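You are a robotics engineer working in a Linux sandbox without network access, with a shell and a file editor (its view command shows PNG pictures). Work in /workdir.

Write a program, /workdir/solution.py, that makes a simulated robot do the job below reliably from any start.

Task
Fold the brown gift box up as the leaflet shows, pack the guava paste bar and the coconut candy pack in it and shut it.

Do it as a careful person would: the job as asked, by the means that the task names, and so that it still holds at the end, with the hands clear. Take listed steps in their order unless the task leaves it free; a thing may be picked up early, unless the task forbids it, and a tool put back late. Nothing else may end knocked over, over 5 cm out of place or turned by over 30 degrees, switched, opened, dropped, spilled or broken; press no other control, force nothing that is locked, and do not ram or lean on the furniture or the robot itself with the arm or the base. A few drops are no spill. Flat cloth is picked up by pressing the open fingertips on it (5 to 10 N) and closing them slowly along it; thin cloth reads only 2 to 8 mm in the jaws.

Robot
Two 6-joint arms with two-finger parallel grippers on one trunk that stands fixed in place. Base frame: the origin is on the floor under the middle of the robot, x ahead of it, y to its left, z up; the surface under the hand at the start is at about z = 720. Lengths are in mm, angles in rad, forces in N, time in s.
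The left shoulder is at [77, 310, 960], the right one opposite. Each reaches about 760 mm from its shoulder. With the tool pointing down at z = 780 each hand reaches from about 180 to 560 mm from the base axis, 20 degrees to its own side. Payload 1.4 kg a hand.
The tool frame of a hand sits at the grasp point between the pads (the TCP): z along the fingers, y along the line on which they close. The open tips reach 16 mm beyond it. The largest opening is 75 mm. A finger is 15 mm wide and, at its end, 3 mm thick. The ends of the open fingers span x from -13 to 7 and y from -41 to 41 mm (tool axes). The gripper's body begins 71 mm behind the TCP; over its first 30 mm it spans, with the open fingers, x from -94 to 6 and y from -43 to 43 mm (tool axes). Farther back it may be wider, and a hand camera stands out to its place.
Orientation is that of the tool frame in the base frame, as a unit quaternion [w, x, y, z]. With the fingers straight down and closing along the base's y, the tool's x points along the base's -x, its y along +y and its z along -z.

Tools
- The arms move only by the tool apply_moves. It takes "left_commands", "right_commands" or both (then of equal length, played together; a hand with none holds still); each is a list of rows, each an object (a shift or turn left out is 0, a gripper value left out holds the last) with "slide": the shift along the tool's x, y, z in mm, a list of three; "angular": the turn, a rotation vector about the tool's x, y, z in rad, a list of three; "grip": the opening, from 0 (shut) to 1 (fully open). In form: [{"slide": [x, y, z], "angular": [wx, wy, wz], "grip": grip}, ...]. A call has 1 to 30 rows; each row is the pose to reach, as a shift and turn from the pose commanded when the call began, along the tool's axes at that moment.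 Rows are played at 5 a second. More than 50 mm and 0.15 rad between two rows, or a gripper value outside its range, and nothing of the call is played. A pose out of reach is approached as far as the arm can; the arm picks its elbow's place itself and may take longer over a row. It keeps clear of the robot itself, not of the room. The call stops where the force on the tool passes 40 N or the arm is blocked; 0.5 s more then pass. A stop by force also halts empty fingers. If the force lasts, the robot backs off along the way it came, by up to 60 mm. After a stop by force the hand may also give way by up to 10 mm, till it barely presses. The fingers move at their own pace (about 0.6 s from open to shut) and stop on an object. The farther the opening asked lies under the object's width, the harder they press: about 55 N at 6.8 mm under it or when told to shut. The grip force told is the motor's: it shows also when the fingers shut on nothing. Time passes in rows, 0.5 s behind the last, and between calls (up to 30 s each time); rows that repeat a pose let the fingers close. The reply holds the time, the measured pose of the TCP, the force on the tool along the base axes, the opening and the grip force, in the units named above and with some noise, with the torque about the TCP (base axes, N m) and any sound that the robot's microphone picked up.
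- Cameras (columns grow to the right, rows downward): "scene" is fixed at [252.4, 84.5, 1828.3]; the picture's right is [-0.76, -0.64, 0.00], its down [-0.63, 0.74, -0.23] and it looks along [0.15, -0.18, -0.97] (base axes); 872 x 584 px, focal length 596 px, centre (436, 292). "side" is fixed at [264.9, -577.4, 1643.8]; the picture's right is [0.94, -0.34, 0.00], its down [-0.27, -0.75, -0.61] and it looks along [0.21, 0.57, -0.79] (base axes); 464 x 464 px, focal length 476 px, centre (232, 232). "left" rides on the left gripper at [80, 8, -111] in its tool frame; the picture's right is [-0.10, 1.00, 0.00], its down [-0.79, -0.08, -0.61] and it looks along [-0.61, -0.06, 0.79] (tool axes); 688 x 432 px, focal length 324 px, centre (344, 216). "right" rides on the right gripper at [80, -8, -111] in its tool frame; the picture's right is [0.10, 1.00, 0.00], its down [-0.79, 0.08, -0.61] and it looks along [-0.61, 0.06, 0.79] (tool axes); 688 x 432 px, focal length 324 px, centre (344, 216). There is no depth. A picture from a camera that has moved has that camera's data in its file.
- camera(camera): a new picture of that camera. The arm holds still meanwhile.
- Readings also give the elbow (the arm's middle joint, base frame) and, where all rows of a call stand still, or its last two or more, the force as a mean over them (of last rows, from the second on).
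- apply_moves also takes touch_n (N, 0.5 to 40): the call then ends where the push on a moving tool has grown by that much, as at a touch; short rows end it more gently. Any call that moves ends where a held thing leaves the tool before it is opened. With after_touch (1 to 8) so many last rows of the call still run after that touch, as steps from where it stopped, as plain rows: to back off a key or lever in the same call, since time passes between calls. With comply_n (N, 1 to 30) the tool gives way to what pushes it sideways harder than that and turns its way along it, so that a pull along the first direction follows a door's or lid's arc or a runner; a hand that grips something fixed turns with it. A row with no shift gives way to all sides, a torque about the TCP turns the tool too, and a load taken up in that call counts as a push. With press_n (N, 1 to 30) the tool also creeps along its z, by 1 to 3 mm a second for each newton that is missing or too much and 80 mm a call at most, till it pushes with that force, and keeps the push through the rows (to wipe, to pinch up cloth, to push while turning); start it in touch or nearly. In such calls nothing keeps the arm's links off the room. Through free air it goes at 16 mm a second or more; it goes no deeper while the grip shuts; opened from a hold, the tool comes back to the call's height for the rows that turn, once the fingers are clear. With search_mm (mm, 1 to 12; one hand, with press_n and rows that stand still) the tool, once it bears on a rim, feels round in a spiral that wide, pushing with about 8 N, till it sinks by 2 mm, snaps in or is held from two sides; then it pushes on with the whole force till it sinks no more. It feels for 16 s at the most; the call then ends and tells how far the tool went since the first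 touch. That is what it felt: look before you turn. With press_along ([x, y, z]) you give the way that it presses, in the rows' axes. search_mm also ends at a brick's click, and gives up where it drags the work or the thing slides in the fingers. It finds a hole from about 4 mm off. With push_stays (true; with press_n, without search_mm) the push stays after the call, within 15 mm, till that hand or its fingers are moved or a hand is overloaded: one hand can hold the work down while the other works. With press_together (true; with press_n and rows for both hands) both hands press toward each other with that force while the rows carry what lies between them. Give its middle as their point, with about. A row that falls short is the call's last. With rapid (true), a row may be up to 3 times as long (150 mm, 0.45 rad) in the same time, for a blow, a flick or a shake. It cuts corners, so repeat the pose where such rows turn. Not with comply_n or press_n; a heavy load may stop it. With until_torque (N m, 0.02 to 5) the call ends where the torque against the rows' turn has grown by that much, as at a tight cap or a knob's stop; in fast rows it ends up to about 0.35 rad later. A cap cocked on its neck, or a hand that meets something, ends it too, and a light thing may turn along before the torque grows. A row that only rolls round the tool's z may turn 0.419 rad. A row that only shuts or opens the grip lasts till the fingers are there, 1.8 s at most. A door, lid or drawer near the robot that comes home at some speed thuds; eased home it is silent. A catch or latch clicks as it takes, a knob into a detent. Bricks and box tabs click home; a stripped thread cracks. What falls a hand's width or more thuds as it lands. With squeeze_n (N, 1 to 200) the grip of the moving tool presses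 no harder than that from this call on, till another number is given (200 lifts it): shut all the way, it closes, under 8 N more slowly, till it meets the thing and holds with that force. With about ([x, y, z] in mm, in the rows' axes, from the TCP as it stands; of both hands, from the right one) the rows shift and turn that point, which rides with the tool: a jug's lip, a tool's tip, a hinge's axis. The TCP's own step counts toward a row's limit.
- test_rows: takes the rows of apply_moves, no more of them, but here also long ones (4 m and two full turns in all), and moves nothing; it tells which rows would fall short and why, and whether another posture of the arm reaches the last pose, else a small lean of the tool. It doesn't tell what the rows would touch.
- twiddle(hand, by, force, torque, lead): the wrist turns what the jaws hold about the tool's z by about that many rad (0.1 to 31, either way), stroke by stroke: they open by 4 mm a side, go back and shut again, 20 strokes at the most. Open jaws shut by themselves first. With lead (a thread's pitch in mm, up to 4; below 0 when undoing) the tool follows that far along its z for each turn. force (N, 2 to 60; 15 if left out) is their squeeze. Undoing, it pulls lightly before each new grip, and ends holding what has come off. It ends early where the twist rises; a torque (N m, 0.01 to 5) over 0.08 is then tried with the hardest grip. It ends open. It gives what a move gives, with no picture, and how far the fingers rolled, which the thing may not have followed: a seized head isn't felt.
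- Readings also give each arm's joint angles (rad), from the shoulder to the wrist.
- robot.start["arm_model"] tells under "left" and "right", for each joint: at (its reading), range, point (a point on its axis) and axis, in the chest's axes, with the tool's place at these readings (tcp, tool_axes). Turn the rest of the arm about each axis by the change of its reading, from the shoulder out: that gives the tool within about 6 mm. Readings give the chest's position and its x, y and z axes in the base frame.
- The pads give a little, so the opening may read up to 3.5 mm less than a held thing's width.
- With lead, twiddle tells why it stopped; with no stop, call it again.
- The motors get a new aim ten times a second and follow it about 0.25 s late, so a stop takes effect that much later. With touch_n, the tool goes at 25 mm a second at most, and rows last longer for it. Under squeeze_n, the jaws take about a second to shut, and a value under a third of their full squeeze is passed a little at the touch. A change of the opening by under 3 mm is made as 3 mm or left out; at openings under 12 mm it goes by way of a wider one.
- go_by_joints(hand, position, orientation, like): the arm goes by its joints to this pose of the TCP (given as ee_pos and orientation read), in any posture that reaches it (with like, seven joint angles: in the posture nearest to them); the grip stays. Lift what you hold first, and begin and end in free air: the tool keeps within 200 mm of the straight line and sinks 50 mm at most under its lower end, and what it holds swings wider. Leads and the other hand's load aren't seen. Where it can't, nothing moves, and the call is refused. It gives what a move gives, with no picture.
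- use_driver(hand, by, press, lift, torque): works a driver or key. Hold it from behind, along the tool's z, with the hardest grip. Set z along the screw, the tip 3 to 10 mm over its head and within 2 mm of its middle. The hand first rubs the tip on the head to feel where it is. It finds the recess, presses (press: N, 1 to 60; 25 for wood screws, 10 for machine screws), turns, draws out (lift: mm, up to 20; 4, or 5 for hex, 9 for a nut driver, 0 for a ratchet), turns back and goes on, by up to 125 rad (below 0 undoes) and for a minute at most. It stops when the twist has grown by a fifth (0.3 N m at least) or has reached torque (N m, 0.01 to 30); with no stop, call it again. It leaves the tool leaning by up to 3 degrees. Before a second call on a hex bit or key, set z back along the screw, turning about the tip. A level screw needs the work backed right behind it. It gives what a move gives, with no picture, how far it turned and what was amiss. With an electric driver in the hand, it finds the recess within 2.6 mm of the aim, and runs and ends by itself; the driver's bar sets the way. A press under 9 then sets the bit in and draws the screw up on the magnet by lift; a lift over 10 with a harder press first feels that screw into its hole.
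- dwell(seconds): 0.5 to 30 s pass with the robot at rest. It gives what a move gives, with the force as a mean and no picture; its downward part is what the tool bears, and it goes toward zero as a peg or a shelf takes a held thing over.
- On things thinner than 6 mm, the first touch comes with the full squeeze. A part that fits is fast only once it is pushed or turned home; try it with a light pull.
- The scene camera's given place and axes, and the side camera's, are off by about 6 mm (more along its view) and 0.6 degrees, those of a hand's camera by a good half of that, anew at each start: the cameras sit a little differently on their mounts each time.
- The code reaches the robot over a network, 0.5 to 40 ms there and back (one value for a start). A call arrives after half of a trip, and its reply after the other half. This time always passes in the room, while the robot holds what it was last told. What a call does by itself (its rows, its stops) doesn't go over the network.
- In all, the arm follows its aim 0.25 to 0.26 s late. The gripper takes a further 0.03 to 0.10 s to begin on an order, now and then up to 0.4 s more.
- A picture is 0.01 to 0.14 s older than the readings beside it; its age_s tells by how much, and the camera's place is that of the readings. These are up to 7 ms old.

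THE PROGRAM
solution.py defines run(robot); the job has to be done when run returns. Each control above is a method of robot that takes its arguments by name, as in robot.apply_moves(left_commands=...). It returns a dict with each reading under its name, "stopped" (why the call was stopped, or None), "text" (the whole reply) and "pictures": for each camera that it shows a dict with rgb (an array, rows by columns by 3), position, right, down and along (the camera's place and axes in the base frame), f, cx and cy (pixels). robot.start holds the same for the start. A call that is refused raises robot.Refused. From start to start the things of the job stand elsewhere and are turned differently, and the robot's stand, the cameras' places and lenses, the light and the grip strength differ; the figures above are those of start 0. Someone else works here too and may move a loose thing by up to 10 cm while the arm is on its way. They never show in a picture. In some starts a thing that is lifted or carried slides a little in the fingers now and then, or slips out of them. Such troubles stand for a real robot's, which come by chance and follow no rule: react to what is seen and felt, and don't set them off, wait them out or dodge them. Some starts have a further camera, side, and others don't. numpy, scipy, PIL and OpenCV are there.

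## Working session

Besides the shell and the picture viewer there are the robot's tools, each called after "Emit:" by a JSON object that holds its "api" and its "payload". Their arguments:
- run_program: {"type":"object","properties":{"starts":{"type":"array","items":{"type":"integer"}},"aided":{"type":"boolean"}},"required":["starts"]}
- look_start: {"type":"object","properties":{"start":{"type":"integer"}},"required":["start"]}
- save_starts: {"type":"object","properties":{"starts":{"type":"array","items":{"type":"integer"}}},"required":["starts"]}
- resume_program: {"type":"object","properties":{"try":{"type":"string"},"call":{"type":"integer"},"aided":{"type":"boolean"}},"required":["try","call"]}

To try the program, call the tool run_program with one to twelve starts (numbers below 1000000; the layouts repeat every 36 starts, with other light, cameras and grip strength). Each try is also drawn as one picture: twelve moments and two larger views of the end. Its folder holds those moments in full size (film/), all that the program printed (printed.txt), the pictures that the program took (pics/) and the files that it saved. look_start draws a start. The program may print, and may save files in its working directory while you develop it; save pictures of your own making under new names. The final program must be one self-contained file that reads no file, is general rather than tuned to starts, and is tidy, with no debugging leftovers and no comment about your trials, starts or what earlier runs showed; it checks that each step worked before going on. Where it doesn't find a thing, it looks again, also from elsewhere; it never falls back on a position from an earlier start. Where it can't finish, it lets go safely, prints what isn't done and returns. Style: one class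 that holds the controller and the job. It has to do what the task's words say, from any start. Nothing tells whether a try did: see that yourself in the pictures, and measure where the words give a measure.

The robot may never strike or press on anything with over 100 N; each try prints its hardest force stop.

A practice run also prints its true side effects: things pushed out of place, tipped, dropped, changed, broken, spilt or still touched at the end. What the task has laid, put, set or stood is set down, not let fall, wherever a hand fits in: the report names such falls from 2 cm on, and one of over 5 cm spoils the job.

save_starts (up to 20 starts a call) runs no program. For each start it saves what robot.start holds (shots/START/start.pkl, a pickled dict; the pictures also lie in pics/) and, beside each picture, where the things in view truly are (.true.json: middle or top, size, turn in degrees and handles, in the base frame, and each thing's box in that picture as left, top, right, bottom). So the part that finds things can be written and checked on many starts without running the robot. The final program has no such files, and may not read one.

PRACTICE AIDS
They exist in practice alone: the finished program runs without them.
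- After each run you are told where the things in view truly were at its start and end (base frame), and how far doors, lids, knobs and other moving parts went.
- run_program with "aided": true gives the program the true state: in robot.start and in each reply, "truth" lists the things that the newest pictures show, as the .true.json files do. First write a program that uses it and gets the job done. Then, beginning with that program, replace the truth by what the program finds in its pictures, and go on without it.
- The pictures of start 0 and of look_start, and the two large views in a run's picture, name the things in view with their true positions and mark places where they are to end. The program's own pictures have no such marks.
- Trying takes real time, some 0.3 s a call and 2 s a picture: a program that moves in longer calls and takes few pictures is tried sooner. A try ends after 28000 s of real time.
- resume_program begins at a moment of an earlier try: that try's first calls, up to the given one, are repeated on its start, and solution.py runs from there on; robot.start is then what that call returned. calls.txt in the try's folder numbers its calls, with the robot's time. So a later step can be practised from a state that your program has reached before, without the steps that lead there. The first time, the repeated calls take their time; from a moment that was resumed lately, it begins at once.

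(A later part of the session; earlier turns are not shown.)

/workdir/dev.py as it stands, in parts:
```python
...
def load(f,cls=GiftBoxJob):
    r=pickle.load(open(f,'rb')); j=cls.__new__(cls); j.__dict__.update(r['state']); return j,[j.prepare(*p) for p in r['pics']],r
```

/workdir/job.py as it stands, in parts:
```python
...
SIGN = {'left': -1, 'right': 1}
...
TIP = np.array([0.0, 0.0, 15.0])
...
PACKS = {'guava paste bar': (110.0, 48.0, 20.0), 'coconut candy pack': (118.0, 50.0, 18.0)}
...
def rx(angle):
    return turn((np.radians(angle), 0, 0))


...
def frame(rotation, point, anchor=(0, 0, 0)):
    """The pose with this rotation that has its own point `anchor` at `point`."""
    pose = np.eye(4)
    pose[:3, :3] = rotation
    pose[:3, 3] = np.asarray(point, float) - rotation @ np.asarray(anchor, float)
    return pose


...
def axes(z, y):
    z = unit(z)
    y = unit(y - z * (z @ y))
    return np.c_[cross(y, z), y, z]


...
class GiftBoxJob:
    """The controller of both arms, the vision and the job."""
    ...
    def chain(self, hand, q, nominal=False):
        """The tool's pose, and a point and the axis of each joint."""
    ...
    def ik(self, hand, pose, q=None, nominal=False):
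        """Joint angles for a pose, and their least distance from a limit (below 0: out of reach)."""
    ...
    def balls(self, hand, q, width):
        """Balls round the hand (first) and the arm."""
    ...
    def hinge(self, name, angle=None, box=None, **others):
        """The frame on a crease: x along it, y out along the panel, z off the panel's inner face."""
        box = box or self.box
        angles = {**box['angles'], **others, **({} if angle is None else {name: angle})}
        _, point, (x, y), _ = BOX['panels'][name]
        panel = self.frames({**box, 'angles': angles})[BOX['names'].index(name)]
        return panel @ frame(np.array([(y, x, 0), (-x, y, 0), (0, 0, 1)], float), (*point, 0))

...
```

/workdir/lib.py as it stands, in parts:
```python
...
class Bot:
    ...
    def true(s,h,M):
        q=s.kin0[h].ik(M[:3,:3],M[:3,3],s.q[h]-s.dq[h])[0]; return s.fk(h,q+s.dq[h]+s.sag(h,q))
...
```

```bash
cd /workdir && grep -n -B6 -A10 "reach" lib.py | head -90; grep -h "out of reach" runs/*/log.txt | sed 's/^ *[0-9]* *[0-9]* *!!//' | cut -c1-260 | sort | uniq | head -30
```

```text
71-            r=s.take(s.r.apply_moves(**a,**kw)); s.n+=1
72-            extra=[l for l in r['text'].split('\n') if not l.startswith(('left_','right_','time','chest','left joints','right joints','stops so'))]
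73-            extra=[l for l in extra if not l.startswith(('stopped in row',))]
74-            if extra: s.say('   !!',extra)
75-            if 'click' in r['text']: s.heard='click'
76-            if s.verbose: s.angles('   .'+str(r['stopped'])[:30]+' w%.1f'%r[h+'_width'])
77:            if r['stopped'] or 'out of reach' in r['text']:
78-                held={h:[s.cmd[h]] for h in s.cmd if h not in paths and np.linalg.norm(s.cmd[h][:3,3]-s.pose[h][:3,3])>8}
79-                for h in s.cmd: s.cmd[h]=s.pose[h].copy(); s.rcmd[h]=s.raw[h].copy()
80-                if 'left the tool' in r['text']:
81-                    k=i+int(r['text'].split('stopped in row ')[1].split()[0])-1; k=max(k,1) if n>1 else 0; s.say('   (left the tool)')
82-                    rest={**held,**{h:list(p)[min(k,len(p)-1):] for h,p in paths.items()}}
83-                    m=max(len(s.line(s.cmd[h],p[0],40,.12)) for h,p in rest.items())
84-                    rest={h:[lerp(s.cmd[h],p[0],(j+1)/m) for j in range(m-1)]+p for h,p in rest.items()}
85-                    return s.play(rest,{h:g if np.isscalar(g) else [g[min(k,len(g)-1)]]*(m-1)+list(g[min(k,len(g)-1):]) for h,g in grip.items()},**kw)
86:                if 'out of reach' in r['text'] and s.strict: s.shot('scene','abort'); s.save(); raise SystemExit
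87-                break
88-        return r
89-    strict=True; verbose=False; heard=''
90-    def line(s,A,B,v=20,w=.1):
91-        n=int(np.ceil(max(np.linalg.norm(B[:3,3]-A[:3,3])/v,np.linalg.norm(rv(B[:3,:3]@A[:3,:3].T))/w,1e-6)))
92-        return [lerp(A,B,(i+1)/n) for i in range(n)]
93-    def via(s,h,Ms,v=20):
94-        A=s.cmd[h]; out=[]; q=s.q[h]
95-        for B in Ms:
96-            out+=s.line(A,B,v); A=B
 62  107    SETBACK the guava paste bar is out of reach in ['park', 'pick']
 65  107    SETBACK the guava paste bar is out of reach in ['park', 'pick']
 ["left hand out of reach, approached as far as the arm can: row 10 (row 10: the arm would meet the robot's body; short by 11.0 mm and 0.035 rad)"]
 ["left hand out of reach, approached as far as the arm can: row 5 (row 5: the arm would meet the robot's body; short by 15.0 mm and 0.0 rad)"]
 ["left hand out of reach, approached as far as the arm can: row 6 (row 6: the arm would meet the robot's body; short by 3.0 mm and 0.087 rad)"]
 ["right hand out of reach, approached as far as the arm can: row 1 (row 1: the arm would meet the robot's body; short by 13.0 mm and 0.052 rad)"]
 ["right hand out of reach, approached as far as the arm can: row 1 (row 1: the arm would meet the robot's body; short by 3.0 mm and 0.0 rad)"]
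 ["right hand out of reach, approached as far as the arm can: row 1 (row 1: the arm would meet the robot's body; short by 5.0 mm and 0.0 rad)"]
 ["right hand out of reach, approached as far as the arm can: row 10 (row 10: the arm would meet the robot's body; short by 17.0 mm and 0.052 rad)"]
 ["right hand out of reach, approached as far as the arm can: row 10 (row 10: the arm would meet the robot's body; short by 20.0 mm and 0.052 rad)"]
 ["right hand out of reach, approached as far as the arm can: row 10 (row 10: the arm would meet the robot's body; short by 21.0 mm and 0.052 rad)"]
 ["right hand out of reach, approached as far as the arm can: row 16 (row 16: the arm would meet the robot's body; short by 7.0 mm and 0.035 rad)"]
 ["right hand out of reach, approached as far as the arm can: row 6 (row 6: the arm would meet the robot's body; short by 3.0 mm and 0.017 rad)"]
 ["right hand out of reach, approached as far as the arm can: row 9 (row 9: the arm would meet the robot's body; short by 9.0 mm and 0.105 rad)"]
 ['left hand out of reach, approached as far as the arm can: row 1 (row 1: joint 4 at its end (1 is at the shoulder); short by 14.0 mm and 0.087 rad)']
 ['left hand out of reach, approached as far as the arm can: row 1 (row 1: the arm would meet the other arm; short by 21.0 mm and 0.052 rad)']
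 ['left hand out of reach, approached as far as the arm can: row 18 (row 18: joint 4, 6 at its end (1 is at the shoulder); short by 8.0 mm and 0.052 rad)']
 ['left hand out of reach, approached as far as the arm can: row 2 (row 2: the arm would meet the other arm; short by 5.0 mm and 0.017 rad)']
 ['left hand out of reach, approached as far as the arm can: row 3 (row 3: joint 4 at its end (1 is at the shoulder); short by 10.0 mm and 0.0 rad)']
 ['left hand out of reach, approached as far as the arm can: row 3 (row 3: joint 6 at its end (1 is at the shoulder); short by 9.0 mm and 0.07 rad)']
 ['left hand out of reach, approached as far as the arm can: row 4 (row 4: joint 6 at its end (1 is at the shoulder); short by 7.0 mm and 0.052 rad)']
 ['left hand out of reach, approached as far as the arm can: row 5 (row 5: joint 4 at its end (1 is at the shoulder); short by 14.0 mm and 0.0 rad)']
 ['left hand out of reach, approached as far as the arm can: row 7 (row 7: joint 4 at its end (1 is at the shoulder); short by 10.0 mm and 0.0 rad)']
 ['left hand out of reach, approached as far as the arm can: row 8 (row 8: joint 6 at its end (1 is at the shoulder); short by 2.0 mm and 0.122 rad)']
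 ['right hand out of reach, approached as far as the arm can: row 1 (row 1: joint 4 at its end (1 is at the shoulder); short by 10.0 mm and 0.087 rad)']
 ['right hand out of reach, approached as far as the arm can: row 1 (row 1: joint 4 at its end (1 is at the shoulder); short by 13.0 mm and 0.087 rad)']
 ['right hand out of reach, approached as far as the arm can: row 1 (row 1: joint 4 at its end (1 is at the shoulder); short by 7.0 mm and 0.07 rad)']
 ['right hand out of reach, approached as far as the arm can: row 1 (row 1: the arm would meet the other arm; short by 18.0 mm and 0.035 rad)']
 ['right hand out of reach, approached as far as the arm can: row 1 (row 1: the arm would meet the other arm; short by 5.0 mm and 0.017 rad)']
 ['right hand out of reach, approached as far as the arm can: row 1 (row 1: the arm would meet the other arm; short by 7.0 mm and 0.0 rad)']
```

```bash
cd /workdir && cut -c1-250 runs/063_start0/log.txt | sed -n '10,52p'
```

```text
 36   46     box err [1.2 0.9 0.4] scene [3.7 2.  1.1] [-0.3  0.3  0.3]
 36   46    table {'front': 280.0, 'sides': [-660.0, 528.0], 'leaflet': [720.0, -396.0, 44.0]}
 36   46 ck 36
 36   46   ## move the guava paste bar aside cpu 5
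 38   51    pack guava left 0.64 [540.7 250.  142.3] err[ 3.7 -2.   0.3]
 52   70   obs place_blank/park [389.9 -31.3 -73.6]  err[ 1.2 -0.9  0.4] 
 52   70 ## turn the blank cpu 6
 55   78   obs place_blank/stroke/look_again [390.1 -31.3 -73.6]  err[ 2.5 -0.8 -0.2] 
 57   88    !! ['stopped in row 29 (left hand): the arm was blocked (hand on something outside); the commanded pose is now the measured one']
 57   88    SETBACK a move was stopped: stopped in row 29 (left hand): the arm was blocked (hand on something outside); the commanded pose is now the measured one in ['stroke', 'move_hands', 'play']
 63   95   obs place_blank/back_off [378.7 -10.  -24.1] l[-0.1  2.  -1. ] r[ 0.5 -1.7 -1. ] err[ 2.2 -1.7  0.4] 
 63   95 ## turn the blank cpu 15
 66  107   obs place_blank/stroke/look_again [378.6  -9.8 -24.1]  err[ 2.1 -1.6  0.3] 
 71  118   obs place_blank/stroke [387.3  -4.6  -6.8]  err[ 2.1 -1.4 -0. ] 
 71  118 ## turn the blank cpu 16
 74  122   obs place_blank/stroke/look_again [387.2  -4.5  -6.9]  err[ 2.  -1.3 -0.1] 
 79  133   obs place_blank/stroke [384.3  -8.2  -4. ]  err[ 2.1 -1.5 -0.1] 
 79  133 ck 79
 79  133 ## calibrate the arms cpu 17
 80  133   obs calibrate [384.3  -8.2  -4. ]  err[ 2.1 -1.5 -0.1] 
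111  172    no sighting right
125  189   obs calibrate [384.4  -8.2  -4. ]  err[ 2.4 -1.2  0. ] 
125  189    adjust 1s l1.9 l1.3 l1.0 l1.1 l0.6 l1.1 l2.4 r1.0 r1.9 r1.6 r0.8 r0.8 r1.8 s3.3
125  189     left [ 0.4 -0.7 -0.4 -1.7  0.7  2.1] [-1.9  0.4 -1.4] [ 0.3 -0.4 -0.1] [ 0.   0.1 -0.2] [-0.3 -0.2 -0.1]
125  189     right [ 0.4 -0.9 -0.2 -0.   1.8  1.6] [ 4.   0.2 -3.3] [-0.1 -0.3  0.1] [-0.1 -0.1 -0.2] [ 0.  -0.4  0.1]
125  189     box err [ 1.3 -1.1 -0.1] scene [4.  2.1 1.1] [-0.3  0.3  0.4]
125  189 ck 125
125  189 ## fold the front panel cpu 23
129  197   obs pinch_up/look_again [383.4  -8.7  -4. ] l[ 0.8 -0.   1.1] err[ 1.2 -2.  -0.1] 
139  220   obs pinch_up [384.4  -4.   -4.2] l[-0.   2.   0.6] r[-0.3  0.5  0.4] err[ 1.4 -1.5  0.1] 
139  220 ck 139
139  220 ## fold the tuck panel cpu 24
143  224   obs pinch_up/look_again [384.3  -3.8  -4.2] l[-2.2  0.4  0.9] err[ 1.3 -1.4  0. ] 
153  244   obs pinch_up [383.8  -6.3  -4. ] l[0.1 0.7 0.2] r[-0.1  0.6  0.6] err[ 0.9 -1.5 -0.1] tuck=21(+3)
153  244 ck 153
153  244 ## fold the back panel cpu 26
158  250   obs raise_back/look_again [383.8  -6.3  -4. ] l[-2.3 -0.2  0.2] r[-0.2  0.4  0.1] err[ 1.  -1.6 -0.1] front=26 tuck=21
160  256    !! ['the left forearm leant on something, up to 11 N', 'stopped in row 5 (left hand): the arm was blocked; the commanded pose is now the measured one']
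160  256    SETBACK a move was stopped: stopped in row 5 (left hand): the arm was blocked; the commanded pose is now the measured one in ['on_flat', 'raise_back', 'move', 'move_hands', 'play']
161  258    !! ['left hand out of reach, approached as far as the arm can: row 7 (row 7: joint 4 at its end (1 is at the shoulder); short by 10.0 mm and 0.0 rad)']
162  259    !! ['left hand out of reach, approached as far as the arm can: row 5 (row 5: joint 4 at its end (1 is at the shoulder); short by 14.0 mm and 0.0 rad)']
162  259 END cpu 27
```

View /workdir/runs/063_start0/film.png

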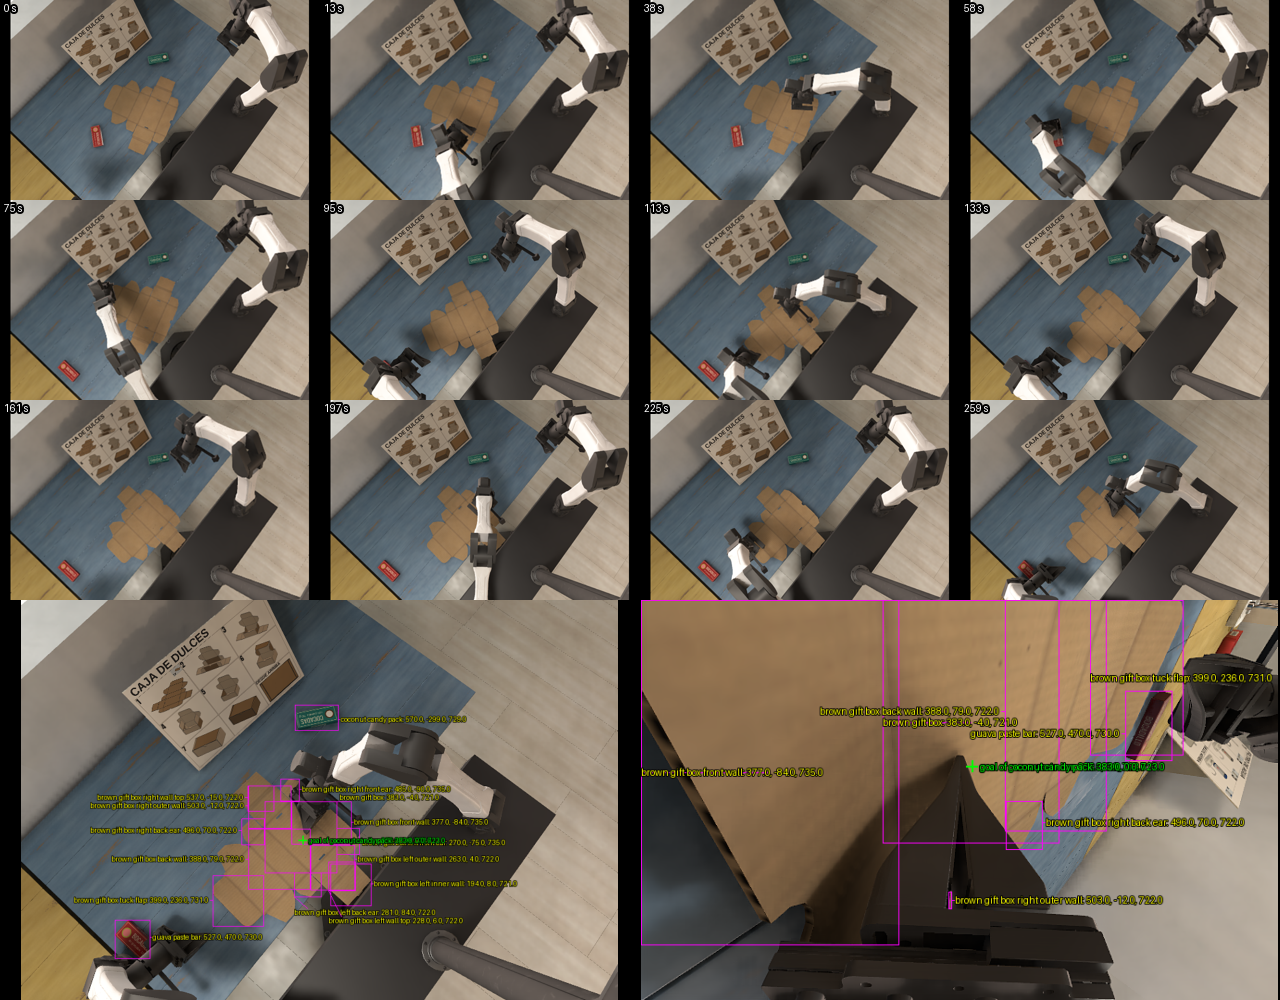

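```bash
cd /workdir && cat > t2.py <<'E'
from dev import *
def load_obs(f):
    r=pickle.load(open(f,'rb')); j=GiftBoxJob.__new__(GiftBoxJob); j.__dict__.update(r['state']); return j,r
for f in ('runs/063_start0/rec/obs158.pkl','runs/063_start15/rec/obs147.pkl'):
    j,r=load_obs(f); hand=j.lead; s=SIGN[hand]; print(f,j.table, {k:(v['centre'],v['yaw']) for k,v in r['T'].items() if k in PACKS})
    def key(point,tilt=63):
        return j.hinge('back',0)@frame(rx(-tilt)@axes((0,0,-1),(0,-s,0)),(0,*point),TIP)
    for p,t in (((260,60),55),((250,20),63),((235,5),63),((195,5),63),((150,30),63)):
        q,m=j.ik(hand,key(p,t)); P,pts,_=j.chain(hand,q); b=j.balls(hand,q,0)
        print(p,P[:3,3],np.round(q*100),'m%.2f'%m,'elbow',pts[2],'j4',pts[3],'j5',pts[4],'low',(b[:,2]-b[:,3])[-17:].min().round(), 'hand low',(b[:19,2]-b[:19,3]).min().round())
E
python t2.py; python - <<'E'
import json
d=json.load(open('/workdir/start0/pics/000_scene.true.json')) if __import__('os').path.exists('/workdir/start0/pics/000_scene.true.json') else None
print([ (t['name'],t.get('centre'),t.get('size')) for t in d] if d else None)
E
ls /workdir/shots | head -50
```

```text
runs/063_start0/rec/obs158.pkl {'front': np.float64(280.0), 'sides': (np.float64(-660.0), np.float64(528.0)), 'leaflet': (np.float64(720.0), np.float64(-396.0), np.float64(44.0))} {'guava paste bar': ([527.0, 470.0, 730.0], 180.0), 'coconut candy pack': ([570.0, -299.0, 729.0], 52.0)}
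(260, 60) [406.2 316.8 790.1] [-36. 109. 129. 130.  73. -67.] m0.17 elbow [ 294.7  387.8 1083.6] j4 [494.8 462.6 949.3] j5 [491.3 461.5 865.5] low 831.0 hand low 792.0
(250, 20) [405.5 307.9 748.3] [-36. 130. 115. 138.  63. -79.] m0.09 elbow [ 314.1  396.9 1030.9] j4 [503.7 469.2 881. ] j5 [488.2 463.5 798.8] low 765.0 hand low 739.0
(235, 5) [404.5 292.9 733.3] [-33. 131. 120. 129.  61. -75.] m0.18 elbow [ 317.7  388.8 1028.7] j4 [501.2 452.1 867.7] j5 [488.3 447.9 784.9] low 751.0 hand low 724.0
(195, 5) [401.7 253.  733.3] [-24. 123. 137. 109.  55. -61.] m0.38 elbow [ 318.3  363.3 1049.2] j4 [492.9 406.6 872.4] j5 [488.7 405.8 788.6] low 755.0 hand low 724.0
(150, 30) [398.6 208.1 758.3] [-13. 108. 155.  90.  51. -42.] m0.39 elbow [ 307.4  332.5 1085.4] j4 [479.7 356.1 902.7] j5 [489.2 357.7 819.4] low 785.0 hand low 749.0
runs/063_start15/rec/obs147.pkl {'front': np.float64(160.0), 'sides': (np.float64(-676.0), np.float64(536.0)), 'leaflet': (np.float64(640.0), np.float64(-292.0), np.float64(344.0))} {'guava paste bar': ([364.0, 415.0, 730.0], 0.0), 'coconut candy pack': ([317.0, -425.0, 729.0], -29.0)}
(260, 60) [ 401.3 -318.4  790.1] [-36. 106. 134. 128.  73. -68.] m0.25 elbow [ 293.6 -391.  1088.3] j4 [ 490.8 -464.3  949.1] j5 [ 487.1 -462.8  865.3] low 831.0 hand low 792.0
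(250, 20) [ 400.7 -309.5  748.3] [-36. 127. 121. 136.  63. -80.] m0.17 elbow [ 314.1 -400.5 1036.5] j4 [ 499.7 -470.9  880.8] j5 [ 484.  -464.8  798.6] low 765.0 hand low 739.0
(235, 5) [ 399.5 -294.5  733.3] [-33. 128. 125. 127.  61. -76.] m0.27 elbow [ 317.9 -392.4 1033.9] j4 [ 497.2 -453.8  867.4] j5 [ 484.  -449.2  784.7] low 751.0 hand low 724.0
(195, 5) [ 396.6 -254.6  733.3] [-24. 120. 142. 107.  56. -62.] m0.46 elbow [ 318.4 -366.8 1053.6] j4 [ 488.7 -408.3  872.1] j5 [ 484.3 -407.2  788.4] low 754.0 hand low 724.0
(150, 30) [ 393.2 -209.8  758.3] [-13. 106. 159.  88.  51. -43.] m0.42 elbow [ 306.8 -335.9 1089.1] j4 [ 475.3 -357.8  902.6] j5 [ 484.5 -359.1  819.3] low 785.0 hand low 749.0
None
0
1
10
11
12
13
14
15
16
17
18
19
2
20
21
22
23
24
25
26
27
28
29
3
30
31
32
33
34
35
4
5
6
7
8
9
```

View /workdir/start0/pics/000_side.png

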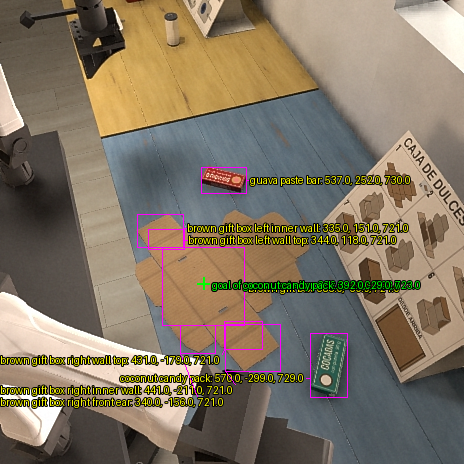

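```bash
cd /workdir && cut -c1-330 runs/063_start7/log.txt | sed -n '9,200p' | sed 's/the commanded pose is now the measured one//'
```

```text
 36   48     right [ 0.1  0.2 -0.4  0.1  0.   1.5] [-1.6  1.2 -3.6] [-0.4 -1.4  0. ] [-0.  -0.   0.1] [-0.1 -0.4  0. ]
 36   48     box err [ 2.7  5.4 -0.1] scene [5.7 5.7 1.7] [-0.5  0.4 -0.5]
 36   48    table {'front': 332.0, 'sides': [-564.0, 612.0], 'leaflet': [740.0, -244.0, 324.0]}
 36   48 ck 36
 36   48   ## move the guava paste bar aside cpu 6
 38   52    pack guava left 0.53 [483.1 246.2   6.9] err[-13.9   3.2  -0.1]
 52   71   obs place_blank/park [514.1 -34.5 101.9]  err[-5.9  1.5 -0.1] 
 52   71   ## move the coconut candy pack aside cpu 7
 54   74    pack cocon right 0.54 [ 526.9 -292.2    1.3] err[-10.1   0.8   0.3]
 68   93   obs place_blank/park [514.2 -34.9 101.9]  err[-5.8  2.1 -0.1] 
 68   93 ## turn the blank cpu 7
 71  101   obs place_blank/stroke/look_again [514.5 -34.9 101.8]  err[-5.3  1.8  0.2] 
 73  109    !! ['stopped in row 21 (left hand): the arm was blocked (hand on something outside); ']
 73  109    SETBACK a move was stopped: stopped in row 21 (left hand): the arm was blocked (hand on something outside);  in ['stroke', 'move_hands', 'play']
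 79  116   obs place_blank/back_off [462.3  -0.9 141.2] l[-0.7 -1.9 -1.1] r[-1.2 -0.4 -1.6] err[-6.2  1.8  0.2] 
 79  116 ## turn the blank cpu 16
 82  128   obs place_blank/stroke/look_again [462.5  -0.9 141.2]  err[-6.   1.9  0.2] 
 87  139   obs place_blank/stroke [410.9  15.2 171. ]  err[-5.4  1.2  0.3] 
 87  139 ## turn the blank cpu 17
 90  144   obs place_blank/stroke/look_again [410.8  15.3 171. ]  err[-5.7  1.3  0.2] 
 95  155   obs place_blank/stroke [402.8  11.7 174.3]  err[-5.7  1.7  0.3] 
 95  155 ## turn the blank cpu 18
 98  160   obs place_blank/stroke/look_again [402.7  11.8 174.3]  err[-5.8  1.8  0.3] 
103  170   obs place_blank/stroke [401.5  11.2 174.9]  err[-6.   1.5  0.1] 
103  170 ## turn the blank cpu 19
106  175   obs place_blank/stroke/look_again [401.5  11.3 174.9]  err[-6.   1.6  0. ] 
111  186   obs place_blank/stroke [400.2  10.6 175.4]  err[-5.7  1.4  0.3] 
111  186 ## turn the blank cpu 20
114  191   obs place_blank/stroke/look_again [400.1  10.7 175.4]  err[-5.9  1.5  0.2] 
119  201   obs place_blank/stroke [398.6   9.8 176.2]  err[-5.7  1.2  0.2] 
119  201 ck 119
119  201 ## calibrate the arms cpu 22
120  201   obs calibrate [398.6   9.8 176.2]  err[-5.7  1.2  0.2] 
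129  212    no sighting left
154  243    no sighting right
165  257   obs calibrate [398.5   9.9 176.2]  err[-5.5  1.9  0.2] 
165  257    adjust 1s l1.2 l1.3 l2.3 l0.7 l1.3 l2.4 r1.4 r1.9 r0.8 r1.1 r0.7 r2.7 s7.6
165  257     left [ 0.3 -0.4  0.1  2.6  0.7  0. ] [ 6.3  1.3 -2.5] [ 0.  -0.6 -0.1] [-0.2  0.1 -0.1] [-0.  -0.2 -0.1]
165  257     right [ 0.5  0.2 -0.5  0.3 -0.2  1.8] [-1.8 -1.9 -2. ] [-0.5 -1.1  0.1] [-0.2 -0.1 -0.1] [-0.  -0.7  0.1]
165  257     box err [ 9.3 -1.4  0.3] scene [6.1 7.  1.6] [-0.6  0.5 -0.6]
165  257 ck 165
165  257 ## fold the front panel cpu 28
169  265   obs pinch_up/look_again [395.7  10.3 176.2] r[ 1.2 -0.9  1.7] err[-8.6  1.8  0.3] 
179  288   obs pinch_up [396.6  -0.4 176.9] l[ 0.2 -0.1 -0.1] r[0.1 4.1 0.8] err[-8.4  1.8  0.2] 
179  288 ## fold the front panel cpu 29
183  294   obs pinch_up/look_again [397.   -0.4 176.9] r[ 1.1 -0.9  1.8] err[-8.   1.9  0.2] 
193  317   obs pinch_up [398.6  -6.  176.9] l[0.1 0.8 0.7] r[0.6 2.2 0.5] err[-8.4  1.5  0.4] 
193  317 ck 193
193  317 ## fold the tuck panel cpu 31
197  321   obs pinch_up/look_again [398.7  -5.9 176.9] r[2.2 0.3 1.2] err[-8.4  1.7  0.4] 
207  340   obs pinch_up [398.5  -3.2 176.6] l[0.1 1.  0.8] r[0.5 1.  0.2] err[-8.7  1.7  0.5] tuck=20
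207  340 ck 207
207  340 ## fold the back panel cpu 32
212  346   obs raise_back/look_again [398.5  -3.1 176.6] l[-0.3  0.8  0.5] r[ 1.1  0.  -0.2] err[-8.7  1.9  0.5] tuck=20 front=26
224  380   obs raise_back [399.   -6.4 175.6] l[0.1 2.2 1.2] r[ 0.7 -6.8  0.7] err[-8.7  1.1  0.5] back=43 tuck=22 Rbe=0(-7) front=24
224  380 ## fold the back panel cpu 35
229  388   obs raise_back/look_again [399.2  -5.9 175.6] l[0.3 0.8 0.5] r[ 1.2 -0.4  0.9] err[-8.5  1.6  0.5] back=43 tuck=22 Rbe=0(-7) front=24
241  422   obs raise_back [399.1  -7.6 175.5] l[-0.1  1.6  0.4] r[-0.4 -0.4 -0.3] err[-8.6  1.4  0.2] Lbe=-9 back=84 tuck=17 Rbe=-9 front=24
241  422 ck 241
241  422 ## fold the right back ear panel cpu 38
244  426   obs hold_box/grip_wall/look_again [399.2  -8.  175.6] l[ 0.6 -1.2 -0.1] err[-8.6  1.   0.2] Lbe=-9 back=84 tuck=17 front=24
256  448   obs fold_ear/hold_box/release_box [ 443.1    3.5 -121.4] l[3.1 1.2 1.1] err[-8.4  1.5  0.6] tuck=17 Rbe=-9
259  454   obs hold_box/grip_wall/look_again [ 442.7    3.6 -121.4] l[ 0.5  1.3 -0.1] err[-8.5  1.5  0.4] Lbe=-9 back=76 front=45
269  470   obs fold_ear/hold_box [423.8   3.  -90.3] r[ 0.8 -1.1  1.9] err[-8.7  1.3  0.1] Lbe=-9 back=74 tuck=17 front=88
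272  472   obs fold_ear/look_again [423.9   3.1 -90.3] r[ 0.7 -0.9  0.7] err[-8.6  1.4  0.1] Lbe=-9 back=74 Rbe=-9 front=88
281  491   obs fold_ear [423.8   3.3 -90.3] r[-0.1 -1.4  2. ] err[-8.7  1.6  0.1] Lbe=-9 back=73 Rbe=92 front=88
281  491 ck 281
281  491 ## fold the right front ear panel cpu 42
284  496   obs fold_ear/look_again [423.8   3.5 -90.3] r[ 0.7 -0.2 -1.1] err[-8.7  1.7  0.1] Lbe=-9 back=73 Rbe=92 front=88
293  516   obs fold_ear [423.9   3.5 -90.2] r[-0.2 -1.3  2.5] err[-8.6  1.2  0.1] Lbe=-9 back=73 Rbe=92 front=88 Rfe=89
293  516 ck 293
293  516 ## lock the right side wall cpu 43
296  519   obs build_side/raise_side/look_again [423.9   3.4 -90.2] r[-1.9 -1.9 -1. ] err[-8.6  1.2  0.2] Lbe=-9 back=73 front=88 Rfe=89
309  549   obs build_side/raise_side/look_again [417.2  11.4 -89.2] r[ 0.3 -2.   0.4] err[-8.4  1.   0.4] Lbe=-9 back=78 front=91 Rfe=89
334  597   obs build_side [418.   12.4 -89. ] r[-2.4 -0.6  2.4] err[-8.4  1.7  0.2] Lbe=-9 back=81 Rbe=75(+13) front=91 Rinner=70(+22) Rfe=89 OVERRIDE
334  597 ## lock the right side wall cpu 46
337  601   obs build_side/raise_side/look_again [417.8  12.4 -89. ] r[-0.4 -1.7 -0. ] err[-8.5  1.9  0.4] Lbe=-9 back=81 front=91 Router=40 Rstrip=39(-18) Rinner=70 Rfe=89 OVERRIDE
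350  631   obs build_side/raise_side/look_again [415.7   8.7 -90.2] r[-0.5 -2.8 -0.3] err[-7.7  2.   0.3] Lbe=-9 back=80 front=91 Rstrip=39 Rinner=70 Rfe=89
375  678   obs build_side [416.2   9.  -89.9] r[-2.3 -0.2  2.2] err[-8.3  2.   0.3] Lbe=-9 back=81 Rbe=75(+13) front=91 Rinner=71(+22) Rfe=89 OVERRIDE
375  678 ## lock the right side wall cpu 50
378  683   obs build_side/raise_side/look_again [415.9   8.9 -89.9] r[-0.9 -1.9  0.3] err[-8.6  1.9  0.4] Lbe=-9 back=81 front=91 Router=40 Rstrip=39(-16) Rinner=71(+4) Rfe=89 OVERRIDE
391  713   obs build_side/raise_side/look_again [416.2   8.  -90. ] r[-0.4 -2.7 -0.6] err[-8.4  2.   0.1] Lbe=-9 back=80 front=91 Rstrip=39 Rinner=71(+4) Rfe=89
416  759   obs build_side [416.5   8.5 -89.9] r[-2.3 -0.4  2.1] err[-8.1  2.2  0.3] Lbe=-9 back=81 Rbe=76(+13) front=91 Rinner=71(+20) Rfe=89 OVERRIDE
421  770   obs let_go/release_box [420.9   4.3 -89.6] l[ 0.8 -0.4  1.3] err[-8.6  1.8  0.4] Lbe=-9 Rbe=76 Router=41(+3) Rstrip=39(-11) Rinner=71(+10) Rfe=89 OVERRIDE
424  770   obs let_go/back_off [421.2   4.4 -89.6] l[ 0.8 -0.4  1.3] r[-1.  -0.2  1.9] err[-8.3  1.9  0.4] Lbe=-9 Rbe=76 Router=41 Rstrip=39 Rinner=71 Rfe=89
424  770 END cpu 72
```

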